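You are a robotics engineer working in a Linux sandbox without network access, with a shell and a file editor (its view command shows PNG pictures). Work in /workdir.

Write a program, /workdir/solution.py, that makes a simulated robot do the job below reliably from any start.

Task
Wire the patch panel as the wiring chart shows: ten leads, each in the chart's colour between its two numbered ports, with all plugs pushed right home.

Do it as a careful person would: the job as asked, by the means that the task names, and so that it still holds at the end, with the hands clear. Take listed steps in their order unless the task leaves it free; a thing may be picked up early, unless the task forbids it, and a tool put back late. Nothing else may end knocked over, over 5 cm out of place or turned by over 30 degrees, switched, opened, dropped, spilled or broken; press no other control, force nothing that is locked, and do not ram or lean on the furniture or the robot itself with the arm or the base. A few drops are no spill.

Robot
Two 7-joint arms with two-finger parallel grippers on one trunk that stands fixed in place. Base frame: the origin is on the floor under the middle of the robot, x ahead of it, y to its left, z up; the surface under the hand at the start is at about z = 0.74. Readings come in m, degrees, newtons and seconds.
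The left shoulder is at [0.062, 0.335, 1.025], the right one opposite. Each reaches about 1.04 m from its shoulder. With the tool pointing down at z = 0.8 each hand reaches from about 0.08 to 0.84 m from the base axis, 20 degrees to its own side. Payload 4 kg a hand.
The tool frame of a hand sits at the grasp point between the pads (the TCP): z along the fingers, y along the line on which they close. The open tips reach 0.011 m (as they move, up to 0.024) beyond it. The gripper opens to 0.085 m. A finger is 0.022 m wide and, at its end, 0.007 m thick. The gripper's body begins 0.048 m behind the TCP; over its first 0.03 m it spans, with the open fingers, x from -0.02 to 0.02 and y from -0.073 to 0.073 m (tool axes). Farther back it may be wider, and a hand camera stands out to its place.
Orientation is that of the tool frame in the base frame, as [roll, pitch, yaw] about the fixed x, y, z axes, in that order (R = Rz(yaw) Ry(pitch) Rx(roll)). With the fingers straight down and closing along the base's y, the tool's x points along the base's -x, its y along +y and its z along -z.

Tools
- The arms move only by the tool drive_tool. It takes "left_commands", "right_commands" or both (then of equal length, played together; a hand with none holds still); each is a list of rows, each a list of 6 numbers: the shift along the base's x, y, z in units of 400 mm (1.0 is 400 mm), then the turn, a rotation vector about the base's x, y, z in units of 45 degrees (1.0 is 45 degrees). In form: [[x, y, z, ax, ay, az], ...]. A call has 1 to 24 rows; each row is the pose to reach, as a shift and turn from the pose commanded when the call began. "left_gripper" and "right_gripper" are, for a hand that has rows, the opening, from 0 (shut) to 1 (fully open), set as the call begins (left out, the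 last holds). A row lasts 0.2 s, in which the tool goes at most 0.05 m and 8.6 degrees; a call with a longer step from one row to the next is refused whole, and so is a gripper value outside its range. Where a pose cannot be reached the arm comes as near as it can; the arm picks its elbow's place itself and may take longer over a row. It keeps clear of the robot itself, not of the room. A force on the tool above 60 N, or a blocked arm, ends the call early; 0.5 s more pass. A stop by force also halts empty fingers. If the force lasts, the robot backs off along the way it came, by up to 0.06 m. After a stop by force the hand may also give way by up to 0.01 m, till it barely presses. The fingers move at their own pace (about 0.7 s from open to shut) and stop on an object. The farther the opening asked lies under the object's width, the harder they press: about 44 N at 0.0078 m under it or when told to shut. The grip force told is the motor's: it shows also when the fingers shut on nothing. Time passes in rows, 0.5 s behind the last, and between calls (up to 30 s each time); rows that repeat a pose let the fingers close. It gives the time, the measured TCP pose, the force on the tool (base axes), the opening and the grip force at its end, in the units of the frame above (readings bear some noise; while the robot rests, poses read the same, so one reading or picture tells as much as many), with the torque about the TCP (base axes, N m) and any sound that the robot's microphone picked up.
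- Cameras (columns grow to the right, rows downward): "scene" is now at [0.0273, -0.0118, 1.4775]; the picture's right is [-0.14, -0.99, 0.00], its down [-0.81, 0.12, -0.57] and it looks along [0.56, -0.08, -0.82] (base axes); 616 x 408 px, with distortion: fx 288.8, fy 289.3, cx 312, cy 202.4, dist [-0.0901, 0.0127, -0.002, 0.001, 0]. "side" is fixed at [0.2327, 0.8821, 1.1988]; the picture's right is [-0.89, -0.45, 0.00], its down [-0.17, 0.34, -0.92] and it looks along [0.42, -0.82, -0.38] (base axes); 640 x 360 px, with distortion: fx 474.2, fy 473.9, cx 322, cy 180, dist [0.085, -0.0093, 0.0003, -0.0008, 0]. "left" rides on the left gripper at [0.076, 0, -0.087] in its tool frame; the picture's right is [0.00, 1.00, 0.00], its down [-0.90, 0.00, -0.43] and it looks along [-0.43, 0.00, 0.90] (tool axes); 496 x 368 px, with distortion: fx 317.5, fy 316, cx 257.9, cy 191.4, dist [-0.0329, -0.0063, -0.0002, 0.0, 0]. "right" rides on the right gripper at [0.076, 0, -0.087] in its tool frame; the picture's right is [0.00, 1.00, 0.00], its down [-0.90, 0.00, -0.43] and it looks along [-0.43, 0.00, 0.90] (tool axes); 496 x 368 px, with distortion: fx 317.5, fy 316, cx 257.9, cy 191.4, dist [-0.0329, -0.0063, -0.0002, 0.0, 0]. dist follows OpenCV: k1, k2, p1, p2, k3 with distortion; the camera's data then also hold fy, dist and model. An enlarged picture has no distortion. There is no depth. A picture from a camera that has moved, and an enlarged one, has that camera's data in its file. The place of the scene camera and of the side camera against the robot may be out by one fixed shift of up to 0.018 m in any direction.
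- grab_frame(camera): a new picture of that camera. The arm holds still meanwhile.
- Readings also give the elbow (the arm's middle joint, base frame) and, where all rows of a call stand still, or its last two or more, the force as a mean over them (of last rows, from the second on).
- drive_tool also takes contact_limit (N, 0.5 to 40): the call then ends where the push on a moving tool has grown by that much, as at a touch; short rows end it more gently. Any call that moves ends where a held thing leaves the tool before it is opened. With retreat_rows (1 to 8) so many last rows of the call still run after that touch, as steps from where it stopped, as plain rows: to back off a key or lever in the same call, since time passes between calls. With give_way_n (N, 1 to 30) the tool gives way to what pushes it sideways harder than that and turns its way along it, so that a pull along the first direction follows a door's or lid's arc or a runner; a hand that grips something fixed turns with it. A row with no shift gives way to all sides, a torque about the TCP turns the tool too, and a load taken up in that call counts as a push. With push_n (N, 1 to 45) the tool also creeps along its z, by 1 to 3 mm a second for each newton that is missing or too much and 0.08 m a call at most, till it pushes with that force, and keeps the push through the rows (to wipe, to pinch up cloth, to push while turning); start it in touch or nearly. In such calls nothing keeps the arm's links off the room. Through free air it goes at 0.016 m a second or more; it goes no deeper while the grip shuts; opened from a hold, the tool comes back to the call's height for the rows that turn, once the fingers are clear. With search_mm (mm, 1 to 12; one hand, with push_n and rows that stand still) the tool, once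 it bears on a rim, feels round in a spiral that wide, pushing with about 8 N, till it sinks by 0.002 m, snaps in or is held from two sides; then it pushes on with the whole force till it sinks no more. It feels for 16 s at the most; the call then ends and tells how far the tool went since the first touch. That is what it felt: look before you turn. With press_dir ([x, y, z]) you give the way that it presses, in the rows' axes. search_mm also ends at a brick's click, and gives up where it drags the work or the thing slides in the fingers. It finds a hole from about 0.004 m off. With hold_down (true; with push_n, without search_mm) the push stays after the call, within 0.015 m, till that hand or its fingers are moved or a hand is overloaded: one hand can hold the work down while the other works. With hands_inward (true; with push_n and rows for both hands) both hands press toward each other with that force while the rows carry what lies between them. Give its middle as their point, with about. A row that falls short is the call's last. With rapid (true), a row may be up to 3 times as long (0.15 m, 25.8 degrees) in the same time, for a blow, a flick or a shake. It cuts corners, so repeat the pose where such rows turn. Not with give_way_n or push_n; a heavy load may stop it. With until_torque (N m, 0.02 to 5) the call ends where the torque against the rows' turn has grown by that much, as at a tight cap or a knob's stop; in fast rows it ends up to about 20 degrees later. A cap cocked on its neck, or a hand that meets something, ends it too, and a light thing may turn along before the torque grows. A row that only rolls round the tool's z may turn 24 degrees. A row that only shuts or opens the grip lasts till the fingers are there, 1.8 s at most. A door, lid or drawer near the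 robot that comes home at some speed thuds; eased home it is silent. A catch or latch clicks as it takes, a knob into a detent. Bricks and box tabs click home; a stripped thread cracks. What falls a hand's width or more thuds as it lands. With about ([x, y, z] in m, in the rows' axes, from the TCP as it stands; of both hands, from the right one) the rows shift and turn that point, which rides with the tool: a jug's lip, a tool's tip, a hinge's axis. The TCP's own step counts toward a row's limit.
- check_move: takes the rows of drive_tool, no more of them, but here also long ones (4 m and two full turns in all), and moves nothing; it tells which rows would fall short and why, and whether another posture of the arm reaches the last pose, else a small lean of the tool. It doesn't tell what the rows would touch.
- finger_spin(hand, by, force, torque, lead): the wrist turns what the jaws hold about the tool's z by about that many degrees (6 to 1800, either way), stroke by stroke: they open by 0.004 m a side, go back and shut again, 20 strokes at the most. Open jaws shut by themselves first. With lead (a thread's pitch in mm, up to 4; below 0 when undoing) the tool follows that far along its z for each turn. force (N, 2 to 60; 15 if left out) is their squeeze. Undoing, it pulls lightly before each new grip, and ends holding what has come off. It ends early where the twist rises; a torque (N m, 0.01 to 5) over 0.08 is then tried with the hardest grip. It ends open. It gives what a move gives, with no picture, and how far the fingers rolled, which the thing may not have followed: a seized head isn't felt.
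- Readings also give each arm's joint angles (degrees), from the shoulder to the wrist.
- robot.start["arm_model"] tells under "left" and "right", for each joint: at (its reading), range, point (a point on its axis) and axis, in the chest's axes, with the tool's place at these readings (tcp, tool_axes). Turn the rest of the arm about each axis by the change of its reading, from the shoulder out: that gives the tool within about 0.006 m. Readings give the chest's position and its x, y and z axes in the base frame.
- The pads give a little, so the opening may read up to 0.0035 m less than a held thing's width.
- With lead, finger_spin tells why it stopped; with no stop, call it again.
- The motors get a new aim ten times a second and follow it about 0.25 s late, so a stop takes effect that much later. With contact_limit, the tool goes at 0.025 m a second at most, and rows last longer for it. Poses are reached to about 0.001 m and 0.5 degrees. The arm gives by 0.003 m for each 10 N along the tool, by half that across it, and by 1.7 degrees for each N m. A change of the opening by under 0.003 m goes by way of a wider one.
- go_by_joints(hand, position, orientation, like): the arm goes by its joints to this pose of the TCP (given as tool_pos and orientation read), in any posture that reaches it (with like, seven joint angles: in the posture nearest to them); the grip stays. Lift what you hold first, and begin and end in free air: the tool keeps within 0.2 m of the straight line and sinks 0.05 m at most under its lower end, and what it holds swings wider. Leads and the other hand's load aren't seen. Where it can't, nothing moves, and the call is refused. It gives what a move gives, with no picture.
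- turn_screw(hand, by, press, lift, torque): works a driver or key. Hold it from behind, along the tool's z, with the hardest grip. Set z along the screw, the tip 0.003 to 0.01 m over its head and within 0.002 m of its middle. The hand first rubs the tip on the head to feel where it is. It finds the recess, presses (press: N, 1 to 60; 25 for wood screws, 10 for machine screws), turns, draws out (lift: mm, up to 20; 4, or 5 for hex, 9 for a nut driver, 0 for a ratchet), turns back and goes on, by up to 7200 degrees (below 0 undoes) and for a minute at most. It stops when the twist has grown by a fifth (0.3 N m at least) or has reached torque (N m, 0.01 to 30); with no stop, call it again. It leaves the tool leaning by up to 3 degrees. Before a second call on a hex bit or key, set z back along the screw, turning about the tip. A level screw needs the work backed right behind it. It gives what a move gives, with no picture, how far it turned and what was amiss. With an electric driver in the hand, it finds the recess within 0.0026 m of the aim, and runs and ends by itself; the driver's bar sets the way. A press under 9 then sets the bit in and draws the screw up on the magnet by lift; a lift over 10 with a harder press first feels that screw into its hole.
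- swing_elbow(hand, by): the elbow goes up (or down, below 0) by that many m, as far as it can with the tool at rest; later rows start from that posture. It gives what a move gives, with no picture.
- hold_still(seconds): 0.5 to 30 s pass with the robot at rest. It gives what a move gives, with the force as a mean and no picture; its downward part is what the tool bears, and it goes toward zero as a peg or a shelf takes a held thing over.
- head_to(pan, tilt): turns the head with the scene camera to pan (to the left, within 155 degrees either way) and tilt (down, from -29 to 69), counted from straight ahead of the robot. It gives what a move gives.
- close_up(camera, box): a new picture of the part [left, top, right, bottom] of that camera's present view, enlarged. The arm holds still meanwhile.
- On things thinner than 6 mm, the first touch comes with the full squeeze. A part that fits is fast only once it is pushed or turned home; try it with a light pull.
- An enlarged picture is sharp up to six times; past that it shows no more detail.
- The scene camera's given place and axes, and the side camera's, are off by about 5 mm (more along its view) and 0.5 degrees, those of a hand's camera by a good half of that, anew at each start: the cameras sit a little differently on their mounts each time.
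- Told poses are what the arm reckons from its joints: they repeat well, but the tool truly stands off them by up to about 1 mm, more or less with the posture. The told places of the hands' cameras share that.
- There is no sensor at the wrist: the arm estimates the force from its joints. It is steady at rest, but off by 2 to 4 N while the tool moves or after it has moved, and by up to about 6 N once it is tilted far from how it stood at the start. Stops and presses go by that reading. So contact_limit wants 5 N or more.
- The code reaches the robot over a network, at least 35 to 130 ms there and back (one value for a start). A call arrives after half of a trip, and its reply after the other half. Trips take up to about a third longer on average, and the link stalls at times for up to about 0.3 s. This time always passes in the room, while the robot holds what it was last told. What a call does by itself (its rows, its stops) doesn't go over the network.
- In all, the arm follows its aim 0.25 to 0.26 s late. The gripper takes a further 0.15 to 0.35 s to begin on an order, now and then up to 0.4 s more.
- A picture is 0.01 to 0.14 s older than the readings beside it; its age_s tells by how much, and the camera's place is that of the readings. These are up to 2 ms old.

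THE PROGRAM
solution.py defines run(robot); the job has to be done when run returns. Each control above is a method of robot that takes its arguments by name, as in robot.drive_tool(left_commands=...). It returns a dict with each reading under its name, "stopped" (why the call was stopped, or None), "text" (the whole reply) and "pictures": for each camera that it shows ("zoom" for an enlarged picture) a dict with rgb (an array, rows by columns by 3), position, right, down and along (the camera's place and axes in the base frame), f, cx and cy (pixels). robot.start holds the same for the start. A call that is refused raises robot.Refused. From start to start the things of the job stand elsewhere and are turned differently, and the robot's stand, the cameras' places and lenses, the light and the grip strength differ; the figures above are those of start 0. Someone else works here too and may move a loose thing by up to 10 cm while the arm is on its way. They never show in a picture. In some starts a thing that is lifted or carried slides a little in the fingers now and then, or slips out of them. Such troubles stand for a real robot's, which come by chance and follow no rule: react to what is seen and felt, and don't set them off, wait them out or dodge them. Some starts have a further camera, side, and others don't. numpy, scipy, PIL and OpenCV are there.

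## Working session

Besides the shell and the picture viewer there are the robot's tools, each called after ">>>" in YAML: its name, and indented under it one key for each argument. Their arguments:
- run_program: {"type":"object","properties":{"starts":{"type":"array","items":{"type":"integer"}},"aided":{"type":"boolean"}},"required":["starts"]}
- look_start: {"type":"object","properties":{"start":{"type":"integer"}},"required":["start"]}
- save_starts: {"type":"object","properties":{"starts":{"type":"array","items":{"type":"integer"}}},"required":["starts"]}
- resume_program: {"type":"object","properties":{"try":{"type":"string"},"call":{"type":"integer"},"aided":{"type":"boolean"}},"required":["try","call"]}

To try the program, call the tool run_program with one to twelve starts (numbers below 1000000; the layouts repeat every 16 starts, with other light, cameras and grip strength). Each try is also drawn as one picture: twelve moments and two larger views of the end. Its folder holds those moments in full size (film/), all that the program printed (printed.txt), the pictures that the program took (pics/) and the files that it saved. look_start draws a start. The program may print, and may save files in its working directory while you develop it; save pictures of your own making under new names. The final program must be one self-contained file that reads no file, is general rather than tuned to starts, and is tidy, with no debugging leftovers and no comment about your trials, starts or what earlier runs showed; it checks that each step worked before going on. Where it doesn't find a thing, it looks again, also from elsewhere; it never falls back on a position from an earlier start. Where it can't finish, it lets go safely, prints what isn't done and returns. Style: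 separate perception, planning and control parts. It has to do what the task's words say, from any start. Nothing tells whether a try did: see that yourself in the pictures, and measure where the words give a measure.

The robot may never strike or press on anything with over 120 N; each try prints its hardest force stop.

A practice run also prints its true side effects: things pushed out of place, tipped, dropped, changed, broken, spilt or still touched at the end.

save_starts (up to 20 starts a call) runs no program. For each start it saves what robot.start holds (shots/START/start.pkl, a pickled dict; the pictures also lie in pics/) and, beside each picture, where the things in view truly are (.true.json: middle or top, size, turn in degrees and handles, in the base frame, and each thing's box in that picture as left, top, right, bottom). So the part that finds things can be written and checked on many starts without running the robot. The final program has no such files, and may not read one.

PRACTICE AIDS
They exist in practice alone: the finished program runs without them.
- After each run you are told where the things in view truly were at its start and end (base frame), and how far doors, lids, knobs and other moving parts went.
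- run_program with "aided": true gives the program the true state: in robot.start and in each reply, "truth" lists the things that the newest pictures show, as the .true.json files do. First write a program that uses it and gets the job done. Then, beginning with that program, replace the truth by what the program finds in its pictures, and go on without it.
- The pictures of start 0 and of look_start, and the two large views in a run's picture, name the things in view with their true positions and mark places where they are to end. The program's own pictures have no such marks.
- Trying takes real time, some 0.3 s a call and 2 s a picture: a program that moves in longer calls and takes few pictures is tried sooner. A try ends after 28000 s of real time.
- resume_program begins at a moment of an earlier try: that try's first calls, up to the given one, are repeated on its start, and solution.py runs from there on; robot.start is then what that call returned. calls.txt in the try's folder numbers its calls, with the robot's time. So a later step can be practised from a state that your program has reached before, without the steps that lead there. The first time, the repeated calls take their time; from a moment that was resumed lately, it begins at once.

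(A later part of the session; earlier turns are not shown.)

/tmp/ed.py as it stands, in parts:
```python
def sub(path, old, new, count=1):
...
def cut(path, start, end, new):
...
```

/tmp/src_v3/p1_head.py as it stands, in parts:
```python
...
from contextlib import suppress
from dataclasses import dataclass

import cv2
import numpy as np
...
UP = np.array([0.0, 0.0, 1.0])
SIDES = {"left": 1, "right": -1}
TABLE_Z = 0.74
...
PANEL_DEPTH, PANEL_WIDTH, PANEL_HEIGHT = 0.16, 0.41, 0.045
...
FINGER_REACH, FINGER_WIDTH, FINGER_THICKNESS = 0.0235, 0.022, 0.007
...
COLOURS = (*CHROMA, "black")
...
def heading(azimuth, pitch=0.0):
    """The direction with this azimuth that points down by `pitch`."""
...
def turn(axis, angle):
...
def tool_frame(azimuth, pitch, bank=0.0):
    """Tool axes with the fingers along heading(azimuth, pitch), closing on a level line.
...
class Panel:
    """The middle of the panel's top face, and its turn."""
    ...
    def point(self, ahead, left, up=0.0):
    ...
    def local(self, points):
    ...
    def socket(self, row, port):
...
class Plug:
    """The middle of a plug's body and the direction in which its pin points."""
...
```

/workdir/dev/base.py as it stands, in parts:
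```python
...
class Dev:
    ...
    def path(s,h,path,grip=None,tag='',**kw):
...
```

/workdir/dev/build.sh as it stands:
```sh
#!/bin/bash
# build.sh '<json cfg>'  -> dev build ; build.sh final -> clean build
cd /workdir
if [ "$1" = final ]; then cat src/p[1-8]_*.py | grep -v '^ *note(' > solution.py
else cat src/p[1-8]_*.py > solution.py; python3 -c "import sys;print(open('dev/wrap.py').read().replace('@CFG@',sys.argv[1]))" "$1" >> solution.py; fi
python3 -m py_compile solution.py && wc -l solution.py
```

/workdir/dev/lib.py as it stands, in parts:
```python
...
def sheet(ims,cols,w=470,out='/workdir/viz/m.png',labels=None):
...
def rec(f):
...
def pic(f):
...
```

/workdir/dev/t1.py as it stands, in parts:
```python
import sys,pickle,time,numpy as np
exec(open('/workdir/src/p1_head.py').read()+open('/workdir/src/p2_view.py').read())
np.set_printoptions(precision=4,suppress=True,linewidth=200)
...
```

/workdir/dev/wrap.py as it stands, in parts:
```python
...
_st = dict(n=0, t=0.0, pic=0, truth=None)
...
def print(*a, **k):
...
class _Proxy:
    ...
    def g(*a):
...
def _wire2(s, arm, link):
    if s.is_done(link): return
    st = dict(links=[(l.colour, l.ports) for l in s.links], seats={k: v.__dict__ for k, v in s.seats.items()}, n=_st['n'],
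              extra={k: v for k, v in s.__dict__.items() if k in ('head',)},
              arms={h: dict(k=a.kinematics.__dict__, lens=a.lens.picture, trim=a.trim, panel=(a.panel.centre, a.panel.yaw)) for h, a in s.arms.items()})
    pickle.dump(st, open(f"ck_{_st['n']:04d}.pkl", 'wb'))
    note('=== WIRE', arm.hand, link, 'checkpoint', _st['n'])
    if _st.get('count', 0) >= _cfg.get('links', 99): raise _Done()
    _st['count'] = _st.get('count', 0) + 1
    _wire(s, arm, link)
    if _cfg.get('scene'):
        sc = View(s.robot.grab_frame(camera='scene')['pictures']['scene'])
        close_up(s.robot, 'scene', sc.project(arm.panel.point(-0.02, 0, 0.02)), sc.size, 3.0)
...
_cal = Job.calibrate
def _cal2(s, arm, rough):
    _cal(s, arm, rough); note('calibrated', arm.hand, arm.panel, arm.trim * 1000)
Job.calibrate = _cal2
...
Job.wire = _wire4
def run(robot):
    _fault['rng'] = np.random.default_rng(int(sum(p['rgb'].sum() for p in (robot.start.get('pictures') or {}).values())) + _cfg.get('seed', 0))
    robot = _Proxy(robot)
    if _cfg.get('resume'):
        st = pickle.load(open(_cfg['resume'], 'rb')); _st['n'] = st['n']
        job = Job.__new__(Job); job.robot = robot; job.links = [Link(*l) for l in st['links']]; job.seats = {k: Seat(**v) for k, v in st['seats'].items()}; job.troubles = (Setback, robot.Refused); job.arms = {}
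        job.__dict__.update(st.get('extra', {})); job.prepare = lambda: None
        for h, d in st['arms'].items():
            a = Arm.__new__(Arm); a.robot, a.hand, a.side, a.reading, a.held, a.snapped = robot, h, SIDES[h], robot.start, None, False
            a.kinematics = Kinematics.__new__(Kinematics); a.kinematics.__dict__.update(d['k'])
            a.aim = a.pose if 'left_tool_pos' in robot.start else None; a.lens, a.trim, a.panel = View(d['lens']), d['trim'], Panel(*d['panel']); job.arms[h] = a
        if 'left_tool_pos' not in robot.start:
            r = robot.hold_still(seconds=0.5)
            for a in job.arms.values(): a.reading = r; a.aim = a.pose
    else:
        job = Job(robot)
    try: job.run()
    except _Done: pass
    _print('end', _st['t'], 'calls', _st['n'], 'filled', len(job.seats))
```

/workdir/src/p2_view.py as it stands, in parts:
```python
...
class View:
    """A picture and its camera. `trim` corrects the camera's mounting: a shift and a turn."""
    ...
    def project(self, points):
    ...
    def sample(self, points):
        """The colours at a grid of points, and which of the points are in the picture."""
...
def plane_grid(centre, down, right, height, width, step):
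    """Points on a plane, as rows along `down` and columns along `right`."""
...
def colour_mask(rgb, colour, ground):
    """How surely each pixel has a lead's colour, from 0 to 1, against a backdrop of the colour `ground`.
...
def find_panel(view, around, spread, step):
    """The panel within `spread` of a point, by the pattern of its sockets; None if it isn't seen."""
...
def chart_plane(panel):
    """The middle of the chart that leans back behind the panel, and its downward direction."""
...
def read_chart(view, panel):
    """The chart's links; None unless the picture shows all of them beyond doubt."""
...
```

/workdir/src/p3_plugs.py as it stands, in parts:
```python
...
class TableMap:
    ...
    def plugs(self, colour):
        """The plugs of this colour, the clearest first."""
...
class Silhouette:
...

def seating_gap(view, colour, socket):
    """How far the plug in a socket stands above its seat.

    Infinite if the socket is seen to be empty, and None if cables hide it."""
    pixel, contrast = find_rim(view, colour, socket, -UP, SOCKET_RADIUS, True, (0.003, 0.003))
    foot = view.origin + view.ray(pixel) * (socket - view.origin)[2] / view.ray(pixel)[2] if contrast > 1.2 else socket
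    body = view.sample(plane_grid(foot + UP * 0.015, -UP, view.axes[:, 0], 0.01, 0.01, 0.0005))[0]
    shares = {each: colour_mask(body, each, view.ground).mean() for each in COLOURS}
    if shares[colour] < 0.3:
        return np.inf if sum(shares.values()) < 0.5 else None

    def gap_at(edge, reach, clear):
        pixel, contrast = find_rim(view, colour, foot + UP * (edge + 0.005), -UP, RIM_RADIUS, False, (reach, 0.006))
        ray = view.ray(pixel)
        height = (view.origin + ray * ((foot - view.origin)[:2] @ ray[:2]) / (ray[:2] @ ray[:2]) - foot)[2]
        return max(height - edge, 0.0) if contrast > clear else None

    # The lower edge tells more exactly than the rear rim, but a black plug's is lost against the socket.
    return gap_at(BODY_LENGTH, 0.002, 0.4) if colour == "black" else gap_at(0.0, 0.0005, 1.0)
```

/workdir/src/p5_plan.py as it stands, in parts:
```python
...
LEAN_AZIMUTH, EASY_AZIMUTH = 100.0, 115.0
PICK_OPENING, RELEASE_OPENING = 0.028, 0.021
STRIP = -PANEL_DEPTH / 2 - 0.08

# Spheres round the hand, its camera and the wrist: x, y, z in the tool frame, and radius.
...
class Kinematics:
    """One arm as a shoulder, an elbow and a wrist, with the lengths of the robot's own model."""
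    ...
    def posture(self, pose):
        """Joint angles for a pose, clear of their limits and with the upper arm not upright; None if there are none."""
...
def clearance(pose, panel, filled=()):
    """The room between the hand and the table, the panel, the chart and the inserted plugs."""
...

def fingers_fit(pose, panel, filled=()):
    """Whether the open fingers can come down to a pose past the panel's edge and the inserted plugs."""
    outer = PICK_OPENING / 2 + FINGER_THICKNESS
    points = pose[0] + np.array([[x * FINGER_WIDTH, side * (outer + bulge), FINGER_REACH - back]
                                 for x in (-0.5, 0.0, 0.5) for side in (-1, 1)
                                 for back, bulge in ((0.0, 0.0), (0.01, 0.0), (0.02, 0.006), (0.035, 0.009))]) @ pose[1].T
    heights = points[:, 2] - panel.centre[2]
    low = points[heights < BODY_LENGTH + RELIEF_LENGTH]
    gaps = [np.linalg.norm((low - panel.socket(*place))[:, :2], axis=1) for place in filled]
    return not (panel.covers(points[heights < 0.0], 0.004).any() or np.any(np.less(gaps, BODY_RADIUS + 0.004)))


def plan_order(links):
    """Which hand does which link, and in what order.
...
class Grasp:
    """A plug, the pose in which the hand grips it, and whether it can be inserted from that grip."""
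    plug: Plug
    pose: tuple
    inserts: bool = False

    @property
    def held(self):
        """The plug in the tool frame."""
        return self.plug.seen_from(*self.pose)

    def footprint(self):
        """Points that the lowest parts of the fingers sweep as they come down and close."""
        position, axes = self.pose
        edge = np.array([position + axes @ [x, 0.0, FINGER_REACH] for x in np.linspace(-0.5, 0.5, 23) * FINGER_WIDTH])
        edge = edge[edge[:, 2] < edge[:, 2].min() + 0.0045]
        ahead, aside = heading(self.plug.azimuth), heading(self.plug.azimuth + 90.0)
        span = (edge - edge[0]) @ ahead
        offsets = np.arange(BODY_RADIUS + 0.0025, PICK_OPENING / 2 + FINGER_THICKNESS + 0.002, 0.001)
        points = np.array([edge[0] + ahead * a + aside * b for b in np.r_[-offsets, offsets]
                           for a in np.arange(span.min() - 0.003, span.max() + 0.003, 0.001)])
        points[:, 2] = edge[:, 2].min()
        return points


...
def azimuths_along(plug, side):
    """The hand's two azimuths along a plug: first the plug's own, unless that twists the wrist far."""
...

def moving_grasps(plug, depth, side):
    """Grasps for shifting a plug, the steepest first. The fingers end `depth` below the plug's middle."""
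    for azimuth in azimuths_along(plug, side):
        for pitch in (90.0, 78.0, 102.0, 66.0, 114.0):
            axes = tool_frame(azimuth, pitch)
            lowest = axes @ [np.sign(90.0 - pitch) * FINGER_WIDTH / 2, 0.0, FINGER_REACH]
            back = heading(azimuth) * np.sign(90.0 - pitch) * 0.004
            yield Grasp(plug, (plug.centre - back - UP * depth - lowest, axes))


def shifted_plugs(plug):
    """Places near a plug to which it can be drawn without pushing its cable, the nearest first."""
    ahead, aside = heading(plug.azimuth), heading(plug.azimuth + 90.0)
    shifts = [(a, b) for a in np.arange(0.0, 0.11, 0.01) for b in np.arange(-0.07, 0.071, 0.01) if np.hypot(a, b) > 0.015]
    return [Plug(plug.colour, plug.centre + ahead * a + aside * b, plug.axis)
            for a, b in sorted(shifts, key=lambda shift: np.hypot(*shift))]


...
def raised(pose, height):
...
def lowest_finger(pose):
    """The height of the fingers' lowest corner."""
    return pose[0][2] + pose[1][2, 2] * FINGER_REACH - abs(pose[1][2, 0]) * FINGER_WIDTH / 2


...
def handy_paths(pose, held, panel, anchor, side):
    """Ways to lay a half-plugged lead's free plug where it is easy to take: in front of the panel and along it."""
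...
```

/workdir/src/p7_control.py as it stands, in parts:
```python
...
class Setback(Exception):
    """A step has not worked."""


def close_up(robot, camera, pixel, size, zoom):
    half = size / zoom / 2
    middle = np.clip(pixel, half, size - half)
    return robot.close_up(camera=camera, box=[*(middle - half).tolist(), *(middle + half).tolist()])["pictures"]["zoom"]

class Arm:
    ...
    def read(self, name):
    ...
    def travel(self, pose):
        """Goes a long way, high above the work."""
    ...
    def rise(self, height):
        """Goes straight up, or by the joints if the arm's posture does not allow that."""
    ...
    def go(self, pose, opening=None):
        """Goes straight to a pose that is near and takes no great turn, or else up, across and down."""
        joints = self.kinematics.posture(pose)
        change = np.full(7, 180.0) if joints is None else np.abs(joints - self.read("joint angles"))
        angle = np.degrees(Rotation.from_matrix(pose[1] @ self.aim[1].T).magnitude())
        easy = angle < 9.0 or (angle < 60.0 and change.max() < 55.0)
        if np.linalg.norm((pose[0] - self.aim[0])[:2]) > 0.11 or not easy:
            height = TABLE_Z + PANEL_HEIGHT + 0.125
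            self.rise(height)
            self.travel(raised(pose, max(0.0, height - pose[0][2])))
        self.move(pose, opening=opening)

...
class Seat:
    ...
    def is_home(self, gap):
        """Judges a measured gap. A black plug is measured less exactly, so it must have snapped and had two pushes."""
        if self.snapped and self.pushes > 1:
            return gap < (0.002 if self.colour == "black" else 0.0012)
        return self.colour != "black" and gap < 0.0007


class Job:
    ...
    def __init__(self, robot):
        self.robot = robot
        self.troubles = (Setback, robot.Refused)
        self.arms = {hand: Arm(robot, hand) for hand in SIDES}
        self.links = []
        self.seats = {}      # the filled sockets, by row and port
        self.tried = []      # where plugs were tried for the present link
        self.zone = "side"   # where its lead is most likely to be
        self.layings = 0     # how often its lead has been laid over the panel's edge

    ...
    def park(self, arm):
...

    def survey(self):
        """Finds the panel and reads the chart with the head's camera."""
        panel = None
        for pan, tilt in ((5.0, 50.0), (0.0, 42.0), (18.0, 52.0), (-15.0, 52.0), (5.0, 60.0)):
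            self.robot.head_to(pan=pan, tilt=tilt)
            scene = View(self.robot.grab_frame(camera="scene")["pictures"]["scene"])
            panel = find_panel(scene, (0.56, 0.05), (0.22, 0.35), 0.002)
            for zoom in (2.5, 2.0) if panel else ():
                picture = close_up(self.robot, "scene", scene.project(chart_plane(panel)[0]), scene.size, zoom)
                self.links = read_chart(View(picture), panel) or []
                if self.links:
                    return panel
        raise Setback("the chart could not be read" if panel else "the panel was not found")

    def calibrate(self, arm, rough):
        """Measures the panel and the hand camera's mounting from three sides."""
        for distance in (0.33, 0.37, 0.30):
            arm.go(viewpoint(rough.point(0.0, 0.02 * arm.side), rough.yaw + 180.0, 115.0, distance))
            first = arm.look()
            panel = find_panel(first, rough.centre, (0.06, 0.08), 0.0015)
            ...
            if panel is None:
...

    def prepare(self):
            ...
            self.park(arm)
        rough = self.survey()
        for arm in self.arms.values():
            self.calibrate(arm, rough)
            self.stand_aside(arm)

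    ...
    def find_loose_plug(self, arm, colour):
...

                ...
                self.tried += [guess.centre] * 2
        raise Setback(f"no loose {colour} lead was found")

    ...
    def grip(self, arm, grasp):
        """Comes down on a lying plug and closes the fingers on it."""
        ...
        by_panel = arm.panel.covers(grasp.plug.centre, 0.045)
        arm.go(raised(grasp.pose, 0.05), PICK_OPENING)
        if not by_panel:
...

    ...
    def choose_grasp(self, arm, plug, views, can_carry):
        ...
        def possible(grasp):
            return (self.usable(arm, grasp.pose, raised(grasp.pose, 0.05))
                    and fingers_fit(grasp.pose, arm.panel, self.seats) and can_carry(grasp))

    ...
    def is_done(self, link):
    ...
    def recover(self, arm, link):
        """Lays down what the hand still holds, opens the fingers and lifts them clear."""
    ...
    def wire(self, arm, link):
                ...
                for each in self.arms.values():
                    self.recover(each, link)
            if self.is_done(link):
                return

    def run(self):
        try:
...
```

```bash
cd /workdir; cp -r src /tmp/src_v4; cat > /tmp/e.py <<'E'
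exec(open('/workdir/dev/ed.py').read())
P3,P5,P7='src/p3_plugs.py','src/p5_plan.py','src/p7_control.py'
# ---- perception
sub(P3,'''def seating_gap(view, colour, socket):''','''def socket_state(view, colour, socket):
    """What a slanting view shows of a socket: "filled" with a plug of this colour, "empty" or "hidden"."""
    body = view.sample(plane_grid(socket + UP * 0.015, -UP, view.axes[:, 0], 0.01, 0.01, 0.0005))[0]
    shares = {each: colour_mask(body, each, view.ground).mean() for each in COLOURS}
    return "filled" if shares[colour] >= 0.3 else "empty" if sum(shares.values()) < 0.5 else "hidden"


def seating_gap(view, colour, socket):''')
cut(P3,'''    body = view.sample(plane_grid(foot + UP * 0.015''','''    def gap_at(''','''    state = socket_state(view, colour, foot)
    if state != "filled":
        return np.inf if state == "empty" else None

''')
# ---- planning
cut(P5,'def fingers_fit(','    points = pose[0] + np.array','''def fingers_fit(grasp, panel, filled=()):
    """Whether the open fingers can come down for a grasp past the panel's edge and the inserted plugs."""
    pose, outer = grasp.pose, grasp.opening / 2 + FINGER_THICKNESS
''')
sub(P5,'''    """A plug, the pose in which the hand grips it, and whether it can be inserted from that grip."""
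    plug: Plug
    pose: tuple
''','''    """A plug, the pose and opening with which the hand takes it, and whether it can be inserted from that grip."""
    plug: Plug
    pose: tuple
    opening: float = PICK_OPENING
''')
sub(P5,'PICK_OPENING / 2 + FINGER_THICKNESS + 0.002','self.opening / 2 + FINGER_THICKNESS + 0.002')
cut(P5,'def moving_grasps(','def shifted_plugs(','''def moving_grasps(plug, depth, side):
    """Grasps for shifting a plug, the steepest first. The fingers end `depth` below the plug's middle.

    The last ones are for a plug close to the panel: the hand opens less and leans to one side."""
    for bank, azimuth, pitch in product((0.0, 12.0, -12.0), azimuths_along(plug, side), (90.0, 78.0, 102.0, 66.0, 114.0)):
        axes = tool_frame(azimuth, pitch, bank)
        lowest = axes @ [np.sign(90.0 - pitch) * FINGER_WIDTH / 2, 0.0, FINGER_REACH]
        back = heading(azimuth) * np.sign(90.0 - pitch) * 0.004
        below, opening = (0.0017, NARROW_OPENING) if bank else (depth, PICK_OPENING)
        yield Grasp(plug, (plug.centre - back - UP * below - lowest, axes), opening)


''')
sub(P5,'''    return pose[0][2] + pose[1][2, 2] * FINGER_REACH - abs(pose[1][2, 0]) * FINGER_WIDTH / 2''',
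'''    return pose[0][2] + pose[1][2, 2] * FINGER_REACH - np.abs(pose[1][2, :2]) @ [FINGER_WIDTH / 2, PICK_OPENING / 2]''')
for p in (P5,P7):
    s=open(p).read().replace('RELEASE_OPENING','NARROW_OPENING'); open(p,'w').write(s)
sub('src/p1_head.py','from dataclasses import dataclass\n','from dataclasses import dataclass\nfrom itertools import product\n')
# ---- control
sub(P7,'fingers_fit(grasp.pose, arm.panel','fingers_fit(grasp, arm.panel')
sub(P7,'arm.go(raised(grasp.pose, 0.05), PICK_OPENING)','arm.go(raised(grasp.pose, 0.05), grasp.opening)')
E
python3 /tmp/e.py; cat > /tmp/t.py <<'E'
exec(open('/workdir/dev/lib.py').read())
CH={1:(2,'red'),2:(3,'blue'),3:(4,'yellow'),5:(5,'black'),7:(6,'green'),8:(7,'red'),9:(8,'black'),10:(9,'blue'),11:(11,'green'),12:(12,'yellow')}
ims=[];lab=[]
for R in sorted(glob.glob('runs/019_*')+glob.glob('runs/020_*')):
    sc=sorted(glob.glob(R+'/pics/*_scene.png'),key=lambda f:int(os.path.basename(f).split('_')[0]))
    zs=sorted(glob.glob(R+'/pics/*_zoom.png'),key=lambda f:int(os.path.basename(f).split('_')[0]))
    first=View(pic(sc[1])); rough=find_panel(first,(0.56,0.05),(0.22,0.35),0.002)
    v=View(pic(zs[-1]))
    if rough is None or np.linalg.norm(v.origin-first.origin)>0.002: print(R,'skip',sc[1],zs[-1]); continue
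    out=[];im=v.rgb[...,::-1].copy()
    for t,(f,c) in CH.items():
        for row,port in ((1,t),(0,f)):
            s=rough.socket(row,port)
            body=v.sample(plane_grid(s+UP*0.015,-UP,v.axes[:,0],0.01,0.01,0.0005))[0]
            st=socket_state(v,c,s); out.append('%s%.2f'%(st[0] if st[0]!='f' else '',colour_mask(body,c,v.ground).mean()))
            cv2.circle(im,tuple(int(a) for a in v.project(s+UP*0.015)),1,(255,0,255),-1)
    print(R[5:],' '.join(out)); ims.append(im); lab.append(R[5:])
sheet(ims[:12],3,616,labels=lab)
E
python3 /tmp/t.py
```

```text
runs/019_start113 skip runs/019_start113/pics/010_scene.png runs/019_start113/pics/667_zoom.png
runs/019_start114 skip runs/019_start114/pics/009_scene.png runs/019_start114/pics/671_zoom.png
runs/019_start115 skip runs/019_start115/pics/010_scene.png runs/019_start115/pics/684_zoom.png
runs/019_start117 skip runs/019_start117/pics/010_scene.png runs/019_start117/pics/672_zoom.png
runs/019_start118 skip runs/019_start118/pics/010_scene.png runs/019_start118/pics/1544_zoom.png
runs/019_start119 skip runs/019_start119/pics/010_scene.png runs/019_start119/pics/664_zoom.png
runs/019_start121 skip runs/019_start121/pics/009_scene.png runs/019_start121/pics/667_zoom.png
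runs/019_start122 skip runs/019_start122/pics/010_scene.png runs/019_start122/pics/677_zoom.png
runs/019_start123 skip runs/019_start123/pics/009_scene.png runs/019_start123/pics/697_zoom.png
runs/019_start125 skip runs/019_start125/pics/008_scene.png runs/019_start125/pics/664_zoom.png
runs/019_start126 skip runs/019_start126/pics/008_scene.png runs/019_start126/pics/1524_zoom.png
runs/019_start127 skip runs/019_start127/pics/008_scene.png runs/019_start127/pics/664_zoom.png
020_start128 0.81 0.89 e0.00 e0.00 0.49 1.00 1.00 0.99 0.90 0.98 0.88 0.90 0.44 0.79 0.79 0.72 0.76 0.65 0.70 0.69
020_start129 0.76 0.79 0.84 0.80 0.51 0.98 h0.25 0.90 1.00 1.00 0.99 0.52 0.36 0.99 h0.26 0.92 0.87 e0.00 0.80 0.79
020_start131 0.81 0.87 0.87 0.89 0.68 0.99 1.00 0.96 0.43 1.00 0.97 1.00 h0.23 0.93 0.90 0.88 0.84 0.80 0.77 0.78
020_start133 1.00 1.00 1.00 1.00 0.98 1.00 0.37 0.98 0.91 0.97 0.78 0.95 0.89 0.85 0.35 0.81 0.73 0.74 0.65 0.74
020_start134 0.95 0.99 0.99 0.96 0.95 1.00 0.75 0.97 0.83 1.00 0.51 1.00 0.62 0.99 0.34 0.99 1.00 1.00 1.00 1.00
020_start136 e0.00 e0.00 1.00 1.00 0.32 1.00 0.72 1.00 1.00 1.00 0.97 1.00 0.87 0.99 1.00 0.99 1.00 0.99 0.99 1.00
020_start139 0.99 1.00 0.98 1.00 0.99 e0.00 1.00 1.00 0.53 1.00 0.99 1.00 0.43 0.99 1.00 1.00 1.00 1.00 0.97 1.00
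020_start142 1.00 0.96 1.00 0.89 0.98 0.97 0.48 0.90 1.00 0.96 0.92 0.95 1.00 0.93 0.71 0.97 0.94 1.00 0.86 0.99
```

View /workdir/viz/m.png

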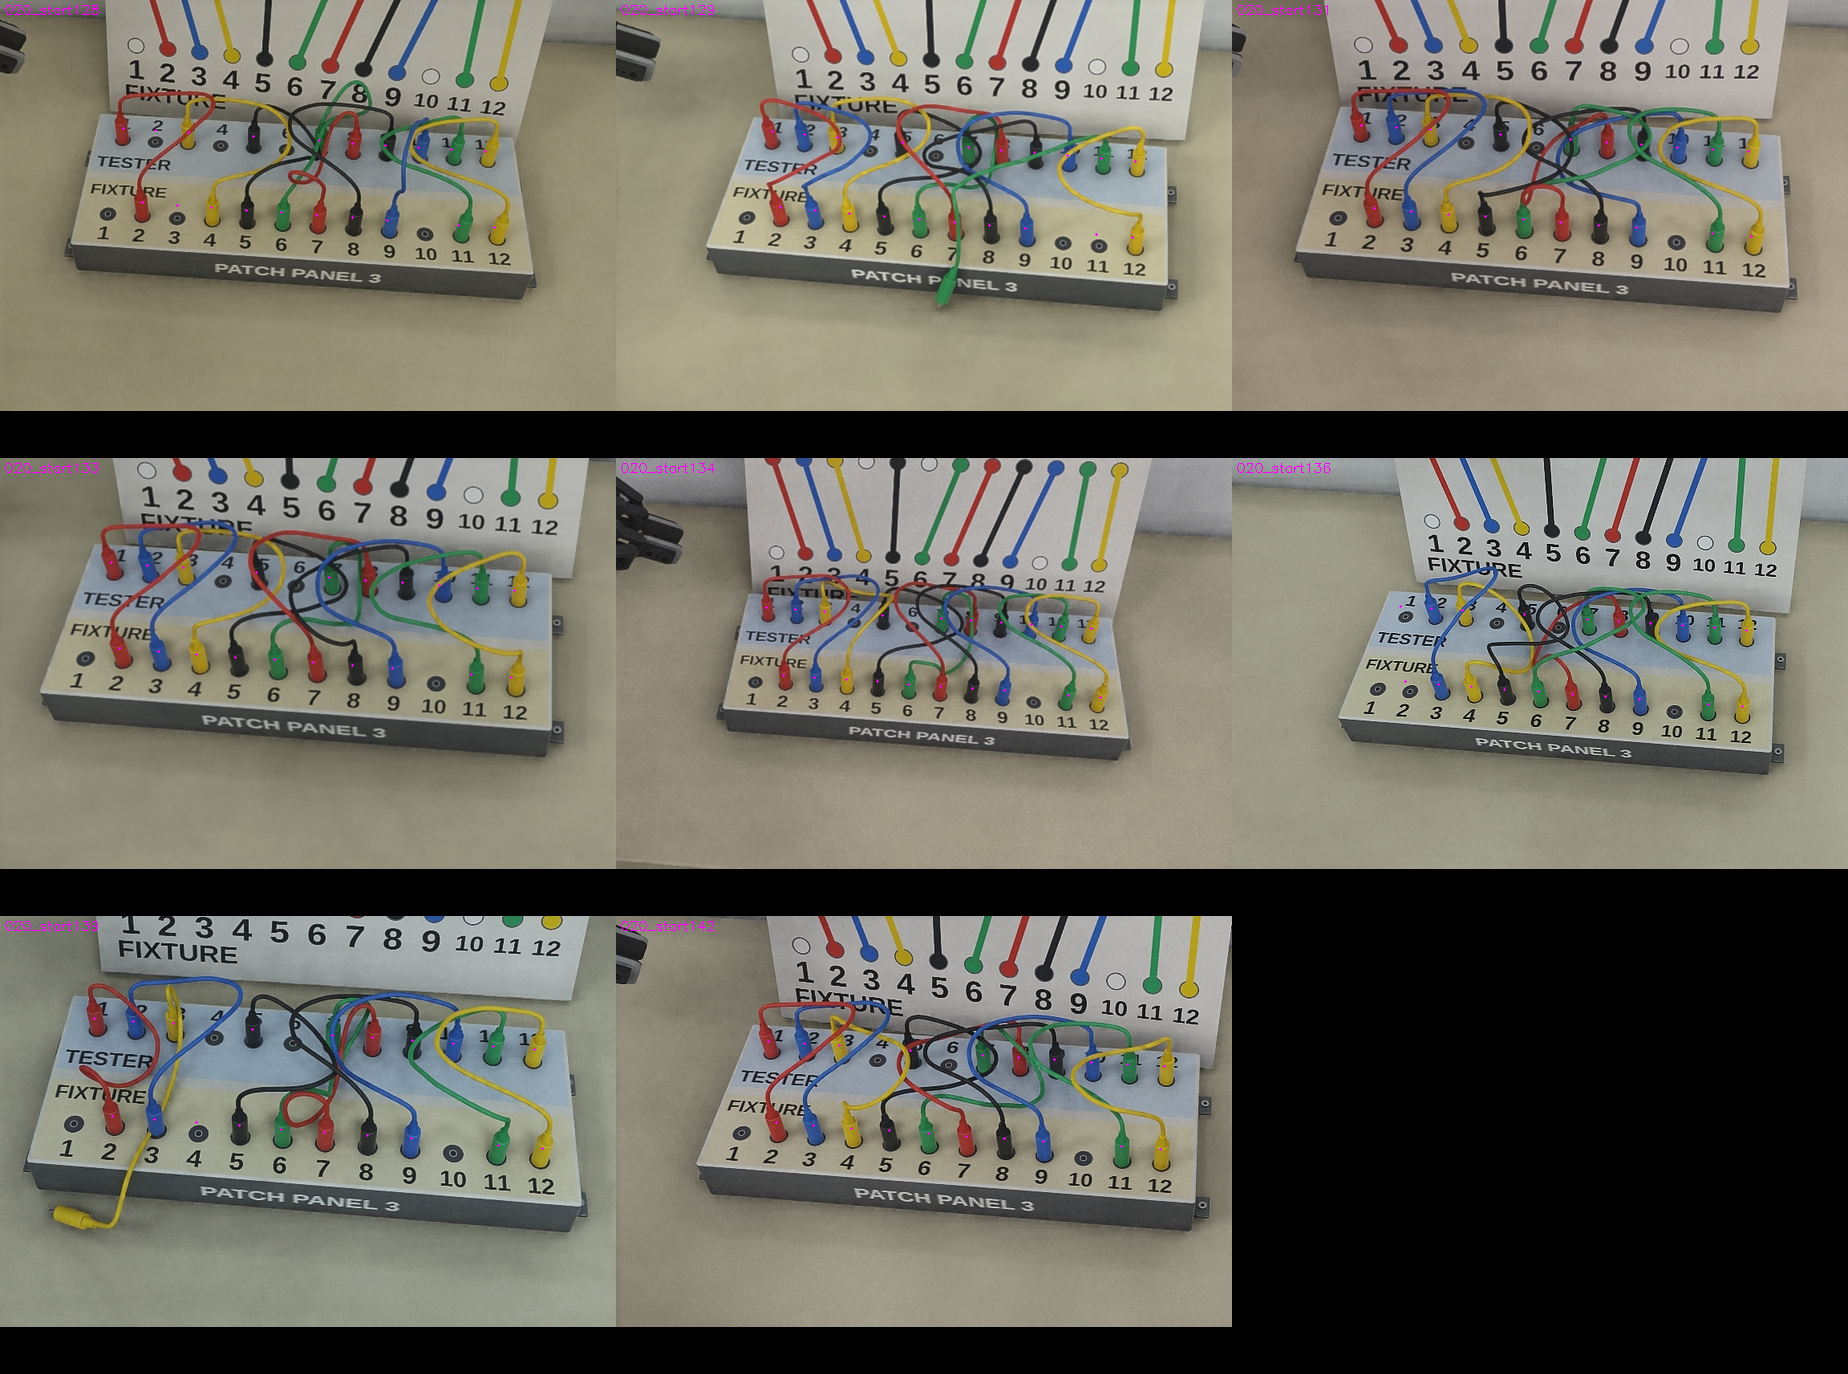

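```bash
cd /workdir; sed -n '1150,1245p' runs/020_start139/log.txt | grep -n "push_n\|entered\|seating" | cut -c1-220; cat runs/019_*/log.txt | grep -c "entered"; cat runs/019_*/log.txt | grep -c "snap"; for r in runs/019_* runs/020_*; do echo $r $(grep -c entered $r/log.txt) $(grep -c snap $r/log.txt) $(grep -c "push_n': 2[6-9]\|push_n': 3" $r/log.txt); done
```

```text
13:[1057 1903s] entered 0 3 [-0.3 -0.8 -5.1]
14:[1058 1904s]   . drive l [0.4293, 0.1614, 0.8114] F [-3.4, 5.0, 21.2] w 0.012 q [-62, 93, -78, 126, 70, 27, 35] {'push_n': 26.0} 
18:[1062 1909s] seating_gap blue 2.7 truth-est [0.7806 0.5037 3.0442] cpu 0.0
20:[1064 1910s] seating_gap blue 2.9 truth-est [0.7806 0.5037 3.0442] cpu 0.0
23:[1067 1916s]   . drive l [0.4294, 0.1598, 0.8123] F [-3.5, 1.7, 26.2] w 0.012 q [-62, 95, -77, 126, 69, 26, 38] {'push_n': 29.0} {'heard': 'snap'}
27:[1071 1920s] seating_gap blue None truth-est [ 0.7806 -0.4963  3.0442] cpu 0.0
29:[1073 1921s] seating_gap blue 2.4 truth-est [ 0.7806 -0.4963  3.0442] cpu 0.0
31:[1075 1922s] seating_gap blue 2.6 truth-est [ 0.7806 -0.4963  3.0442] cpu 0.0
34:[1078 1928s]   . drive l [0.4293, 0.1594, 0.8118] F [-4.4, 5.5, 28.7] w 0.012 q [-63, 96, -77, 126, 69, 25, 40] {'push_n': 32.0} 
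38:[1082 1932s] seating_gap blue 2.7 truth-est [ 0.7806 -0.4963  3.0442] cpu 0.0
40:[1084 1933s] seating_gap blue 2.8 truth-est [ 0.7806 -0.4963  3.0442] cpu 0.0
70:[1111 1984s]   . drive l [0.4296, 0.1619, 0.8101] F [-0.8, 0.9, 1.9] w 0.012 q [-65, 98, -76, 125, 66, 24, 43] {'push_n': 15.0, 'search_mm': 4.0} {'stopped': 'stopped in row 4 (left hand): it sank and bears again, or 
71:[1111 1984s] entered 0 3 [  0.2  -2.2 -12.3]
72:[1112 1985s]   . drive l [0.4295, 0.1611, 0.8084] F [-4.6, 1.1, 23.7] w 0.012 q [-66, 101, -76, 125, 66, 25, 46] {'push_n': 26.0} 
76:[1116 1990s] seating_gap blue None truth-est [0.7806 0.5037 3.0442] cpu 0.0
78:[1118 1991s] seating_gap blue 2.6 truth-est [0.7806 0.5037 3.0442] cpu 0.0
80:[1120 1992s] seating_gap blue 2.8 truth-est [0.7806 0.5037 3.0442] cpu 0.0
83:[1123 1998s]   . drive l [0.4293, 0.1601, 0.8105] F [-3.4, 2.7, 28.4] w 0.012 q [-67, 103, -76, 125, 64, 25, 48] {'push_n': 29.0} 
87:[1127 2002s] seating_gap blue None truth-est [0.7806 0.5037 3.0442] cpu 0.0
89:[1129 2003s] seating_gap blue 0.6 truth-est [0.7806 0.5037 3.0442] cpu 0.0
93:[1133 2010s] seating_gap blue 0.1 truth-est [0.777  0.5138 0.0442] cpu 0.0
263
252
runs/019_start113 20 20 24
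runs/019_start114 20 20 25
runs/019_start115 20 20 26
runs/019_start117 20 20 25
runs/019_start118 25 24 38
runs/019_start119 20 20 24
runs/019_start121 20 20 24
runs/019_start122 20 20 25
runs/019_start123 20 20 28
runs/019_start125 20 20 24
runs/019_start126 38 28 42
runs/019_start127 20 20 24
runs/020_start128 23 22 29
runs/020_start129 20 20 24
runs/020_start131 20 20 25
runs/020_start133 23 23 30
runs/020_start134 20 20 25
runs/020_start136 18 18 24
runs/020_start139 35 34 44
runs/020_start142 22 22 30
```

```bash
cd /workdir; cat > /tmp/e.py <<'E'
exec(open('/workdir/dev/ed.py').read())
P3,P5,P7='src/p3_plugs.py','src/p5_plan.py','src/p7_control.py'
sub(P7,'''        """Judges a measured gap. A black plug is measured less exactly, so it must have snapped and had two pushes."""
''','''        """Judges a measured gap.

        Further pushes must make up for a snap that was not heard, and for a black plug's less exact measure."""
''')
sub(P7,'''        return self.colour != "black" and gap < 0.0007
''','''        return self.colour != "black" and gap < 0.0007 and (self.snapped or self.pushes > 2)
''')
sub(P7,'''            height = TABLE_Z + PANEL_HEIGHT + 0.125
            self.rise(height)
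            self.travel(raised(pose, max(0.0, height - pose[0][2])))
''','''            self.rise(TRAVEL_Z)
            self.travel(raised(pose, max(0.0, TRAVEL_Z - pose[0][2])))
''')
sub(P5,'''STRIP = -PANEL_DEPTH / 2 - 0.08
''','''
# The line in front of the panel over which leads hang, and a height that clears the arches of finished leads.
STRIP = -PANEL_DEPTH / 2 - 0.08
TRAVEL_Z = TABLE_Z + PANEL_HEIGHT + 0.17
''')
sub(P7,'''    """A step has not worked."""

''','''    """A step has not worked."""


class LeadMissing(Setback):
    """A search of the whole bench has found no lead to take."""

''')
sub(P7,'raise Setback(f"no loose {colour}','raise LeadMissing(f"no loose {colour}')
sub(P7,'''                    self.recover(each, link)
''','''                    self.recover(each, link)
                if isinstance(trouble, LeadMissing):
                    return
''')
sub(P7,'''        self.links = []
        self.seats''','''        self.panel = None    # the panel as the head's camera sees it
        self.links = []      # the chart's lines
        self.seats''')
cut(P7,'    def survey(self):','    def calibrate(self','''    def scene(self):
        return View(self.robot.grab_frame(camera="scene")["pictures"]["scene"])

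    def enlarged(self, scene, target, zoom):
        return View(close_up(self.robot, "scene", scene.project(target), scene.size, zoom))

    def survey(self):
        """Finds the panel and reads the chart with the head's camera."""
        for pan, tilt in ((5.0, 50.0), (0.0, 42.0), (18.0, 52.0), (-15.0, 52.0), (5.0, 60.0)):
            self.robot.head_to(pan=pan, tilt=tilt)
            scene = self.scene()
            self.panel = find_panel(scene, (0.56, 0.05), (0.22, 0.35), 0.002)
            for zoom in (2.5, 2.0) if self.panel else ():
                self.links = read_chart(self.enlarged(scene, chart_plane(self.panel)[0], zoom), self.panel) or []
                if self.links:
                    return
        raise Setback("the chart could not be read" if self.panel else "the panel was not found")

''')
sub(P7,'''    def calibrate(self, arm, rough):
        """Measures the panel and the hand camera's mounting from three sides."""
''','''    def calibrate(self, arm):
        """Measures the panel and the hand camera's mounting from three sides."""
        rough = self.panel
''')
sub(P7,'''        rough = self.survey()
        for arm in self.arms.values():
            self.calibrate(arm, rough)
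''','''        self.survey()
        for arm in self.arms.values():
            self.calibrate(arm)
''')
cut(P7,'    def run(self):','def run(robot):','''    def withdraw(self):
        for arm in self.arms.values():
            with suppress(*self.troubles):
                self.park(arm)

    def unfinished(self):
        """The links that are not done, counting those that a last look finds to have lost a plug."""
        view = self.enlarged(self.scene(), self.panel.centre, 3.0)
        return [link for link in self.links if not self.is_done(link)
                or any(socket_state(view, link.colour, self.panel.socket(*place)) == "empty" for place in link.places)]

    def run(self):
        try:
            self.prepare()
        except self.troubles as trouble:
            self.withdraw()
            print(f"Not done: nothing is wired, because {trouble}.")
            return
        for hand, link in plan_order(self.links):
            self.wire(self.arms[hand], link)
        self.withdraw()
        print("\\n".join(f"Not done: {link}." for link in self.unfinished()) or "All ten leads are wired and pushed home.")


''')
W='dev/wrap.py'
sub(W,'''def _cal2(s, arm, rough):
    _cal(s, arm, rough);''','''def _cal2(s, arm):
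    _cal(s, arm);''')
sub(W,"job.__dict__.update(st.get('extra', {}));","job.__dict__.update(st.get('extra', {})); job.panel = Panel(*st.get('rough', st['arms']['left']['panel']));")
sub(W,"n=_st['n'],\n","n=_st['n'], rough=(s.panel.centre, s.panel.yaw),\n")
E
python3 /tmp/e.py; cat > /tmp/t.py <<'E'
exec(open('/workdir/dev/lib.py').read())
for R,ck in (('runs/020_start139','0625'),):
  st=pickle.load(open(R+f'/ck_{ck}.pkl','rb'))
  d=st['arms']['left']; k=Kinematics.__new__(Kinematics); k.__dict__.update(d['k']); panel=Panel(*d['panel'])
  seats=list(st['seats'])+[(1,3)]
  anchor=panel.socket(1,3)
  for f in sorted(glob.glob(R+'/0[7-9]*_measure_lying_plug.pkl')):
    a,plug,_=rec(f); print(f[-28:],panel.local(plug.centre),round(plug.azimuth),round(plug.pitch),end=' ')
    print([(i,round(clearance(g.pose,panel,seats),4)) for i,g in enumerate(moving_grasps(plug,0.0045,1)) if k.posture(g.pose) is not None and clearance(g.pose,panel,seats)>0 and fingers_fit(g,panel,seats) and any(all(k.posture(p) is not None for p in path) for path in handy_paths(g.pose,g.held,panel,anchor,1))])
for az,ah,pitch in ((-117,-0.101,18),(90,-0.102,0),(90,-0.105,0),(90,-0.11,0),(-90,-0.105,0)):
    plug=Plug('red',panel.point(ah,0.17,-0.045+(0.0102 if pitch else 0.006)),heading(az,pitch))
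    print(az,ah,[(i,round(clearance(g.pose,panel,seats),4)) for i,g in enumerate(moving_grasps(plug,0.0045,1)) if k.posture(g.pose) is not None and clearance(g.pose,panel,seats)>0 and fingers_fit(g,panel,seats)])
E
python3 /tmp/t.py
```

```text
/0713_measure_lying_plug.pkl [-0.0997  0.1897 -0.0298] 76 33 []
/0744_measure_lying_plug.pkl [-0.1051  0.1747 -0.0346] 74 21 [(17, np.float64(0.0072)), (19, np.float64(0.008)), (21, np.float64(0.0072)), (23, np.float64(0.008))]
/0775_measure_lying_plug.pkl [-0.1082  0.1736 -0.0348] 77 20 [(20, np.float64(0.007)), (21, np.float64(0.0086)), (23, np.float64(0.0093))]
/0806_measure_lying_plug.pkl [-0.1082  0.1769 -0.0348] 78 21 [(20, np.float64(0.007)), (21, np.float64(0.0086)), (23, np.float64(0.0092))]
/0837_measure_lying_plug.pkl [-0.1096  0.1748 -0.0354] 79 20 [(20, np.float64(0.0074)), (21, np.float64(0.0089)), (23, np.float64(0.0095))]
/0868_measure_lying_plug.pkl [-0.1069  0.1772 -0.0345] 76 21 [(20, np.float64(0.0066)), (21, np.float64(0.0081)), (23, np.float64(0.0089))]
/0899_measure_lying_plug.pkl [-0.1093  0.1754 -0.0345] 78 21 [(20, np.float64(0.0079)), (21, np.float64(0.0094)), (23, np.float64(0.01))]
/0930_measure_lying_plug.pkl [-0.1079  0.177  -0.0358] 77 19 [(20, np.float64(0.0061)), (21, np.float64(0.0076)), (23, np.float64(0.0084))]
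/0961_measure_lying_plug.pkl [-0.1106  0.1762 -0.0353] 80 20 [(20, np.float64(0.0082)), (21, np.float64(0.0096)), (23, np.float64(0.0101))]
/0992_measure_lying_plug.pkl [-0.1072  0.1754 -0.0355] 76 20 [(20, np.float64(0.006)), (21, np.float64(0.0076)), (23, np.float64(0.0084))]
-117 -0.101 []
90 -0.102 []
90 -0.105 [(20, np.float64(0.0015)), (21, np.float64(0.0026)), (23, np.float64(0.0018))]
90 -0.11 [(20, np.float64(0.005)), (21, np.float64(0.006)), (23, np.float64(0.0053))]
-90 -0.105 [(20, np.float64(0.0015)), (21, np.float64(0.0026)), (23, np.float64(0.0018))]
```

```bash
cd /workdir; grep go_by runs/019_start113/calls.txt | head -3 | cut -c1-400; ls runs/019_start113 | grep -v pkl
```

```text
2 10.5 s go_by_joints
5 21.8 s go_by_joints
10 29.9 s go_by_joints
calls.txt
film
film.png
log.txt
pics
printed.txt
solution.py
```

```bash
cd /workdir; cat > /tmp/t.py <<'E'
exec(open('/workdir/dev/lib.py').read())
import re
start=pickle.load(open(sorted(glob.glob('shots/*/start.pkl'))[0],'rb'))
K={h[0]:Kinematics(start,h) for h in SIDES}
def fk(hand,q):
    m=start['arm_model'][hand]; R=np.eye(3); t=np.zeros(3)
    for a,p,ax,qq in zip(m['at'],m['point'],m['axis'],q):
        r=turn(ax,qq-a); p=np.array(p); t=t+R@(p-r@p); R=R@r
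    return R@np.array(m['tcp'])+t+np.array(start['chest position']), R@np.array(m['tool_axes']).T
n=bad=bad0=0
for f in glob.glob('runs/019_*/log.txt')+glob.glob('runs/020_*/log.txt'):
    for l in open(f):
        m=re.search(r'go_by (\w) (\[.*?\]).* q (\[.*?\])',l)
        if not m: continue
        p=np.array(eval(m.group(2))); q=eval(m.group(3))
        if p[2]>0.95: continue
        pos,R=fk({'l':'left','r':'right'}[m.group(1)],q); n+=1
        k=K[m.group(1)]
        a=k.posture((p,R)) is not None; b=k.posture((np.r_[p[:2],TRAVEL_Z],R)) is not None
        if not a: bad0+=1
        if a and not b: bad+=1; print(f[5:17],m.group(1),p,q)
print(n,bad0,bad, pos-p)
E
python3 /tmp/t.py | tail -20
```

```text
512 1 0 [ 0.0532  0.7915 -0.1726]
```

```bash
cd /workdir; dev/build.sh '{"scene":1,"resume":"/workdir/runs/020_start139/ck_1016.pkl"}'; sed -n '1014,1018p' runs/020_start139/calls.txt
```

```text
1766 solution.py
1014 1831.4 s drive_tool
1015 1831.5 s grab_frame
1016 1831.7 s close_up
1017 1840.4 s go_by_joints
1018 1841.6 s drive_tool
```

>>> resume_program:
  try: "020_start139"
  call: 1016
  aided: true

```text
start 139: the program ran to its end; ended at 2765 s after 476 calls; force stops 1, the hardest at 73 N; side effects: none; picture: runs/021_start139/film.png
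truly, at the start (base frame, m): red patch lead middle [0.443, -0.216, 0.743]; red plug middle [0.589, -0.227, 0.746], turned -98.0 degrees; red plug middle [0.3, -0.188, 0.746], turned -98.0 degrees; blue patch lead middle [0.494, 0.379, 0.743]; blue plug middle [0.64, 0.369, 0.746], turned -91.0 degrees; blue plug middle [0.348, 0.373, 0.746], turned -91.0 degrees; yellow patch lead middle [0.509, -0.446, 0.743]; yellow plug middle [0.651, -0.41, 0.746], turned -79.0 degrees; yellow plug middle [0.364, -0.466, 0.746], turned -79.0 degrees; black patch lead middle [0.554, 0.316, 0.743]; black plug middle [0.699, 0.333, 0.746], turned -80.0 degrees; black plug middle [0.411, 0.282, 0.746], turned -80.0 degrees; green patch lead middle [0.551, -0.323, 0.743]; green plug middle [0.697, -0.332, 0.746], turned -96.0 degrees; green plug middle [0.407, -0.297, 0.746], turned -97.0 degrees; red patch lead middle [0.477, 0.505, 0.743]
truly, at the end (base frame, m): red patch lead middle [0.468, 0.016, 0.819]; red plug middle [0.433, 0.014, 0.797], turned 159.0 degrees; red plug middle [0.523, -0.018, 0.797], turned -23.0 degrees; blue patch lead middle [0.492, 0.123, 0.853]; blue plug middle [0.433, 0.142, 0.797], turned 58.0 degrees; blue plug middle [0.523, 0.174, 0.797], turned -161.0 degrees; yellow patch lead middle [0.481, -0.107, 0.854]; yellow plug middle [0.433, -0.145, 0.797], turned 127.0 degrees; yellow plug middle [0.523, -0.146, 0.797], turned -23.0 degrees; black patch lead middle [0.484, 0.038, 0.838]; black plug middle [0.433, 0.078, 0.797], turned 55.0 degrees; black plug middle [0.523, 0.078, 0.797], turned -164.0 degrees; green patch lead middle [0.462, -0.161, 0.78]; green plug middle [0.525, -0.11, 0.791], turned -154.0 degrees; green plug middle [0.398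, -0.2, 0.746], turned 15.0 degrees; red patch lead middle [0.492, 0.153, 0.851]
yellow lead, TESTER 3 to FIXTURE 4: the plug did not stay in TESTER 3
yellow lead, TESTER 3 to FIXTURE 4: the free plug cannot be taken where it lies, so the lead is laid anew
yellow lead, TESTER 3 to FIXTURE 4: the free plug cannot be taken where it lies, so the lead is laid anew
yellow lead, TESTER 3 to FIXTURE 4: the free plug cannot be taken where it lies, so the lead is laid anew
yellow lead, TESTER 3 to FIXTURE 4: the free plug cannot be taken where it lies, so the lead is laid anew
yellow lead, TESTER 3 to FIXTURE 4: the free plug cannot be taken where it lies, so the lead is laid anew
yellow lead, TESTER 3 to FIXTURE 4: the free plug cannot be taken where it lies, so the lead is laid anew
yellow lead, TESTER 3 to FIXTURE 4: the free plug cannot be taken where it lies, so the lead is laid anew
yellow lead, TESTER 3 to FIXTURE 4: the free plug cannot be taken where it lies, so the lead is laid anew
yellow lead, TESTER 3 to FIXTURE 4: the free plug cannot be taken where it lies, so the lead is laid anew
yellow lead, TESTER 3 to FIXTURE 4: the free plug cannot be taken where it lies, so the lead is laid anew
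yellow lead, TESTER 3 to FIXTURE 4: the free plug cannot be taken where it lies, so the lead is laid anew
Not done: red lead, TESTER 1 to FIXTURE 2.
Not done: blue lead, TESTER 2 to FIXTURE 3.
Not done: yellow lead, TESTER 3 to FIXTURE 4.
Not done: black lead, TESTER 5 to FIXTURE 5.
Not done: green lead, TESTER 7 to FIXTURE 6.
Not done: red lead, TESTER 8 to FIXTURE 7.
Not done: black lead, TESTER 9 to FIXTURE 8.
Not done: blue lead, TESTER 10 to FIXTURE 9.
Not done: green lead, TESTER 11 to FIXTURE 11.
Not done: yellow lead, TESTER 12 to FIXTURE 12.
end 2764.9 calls 1492 filled 19
```

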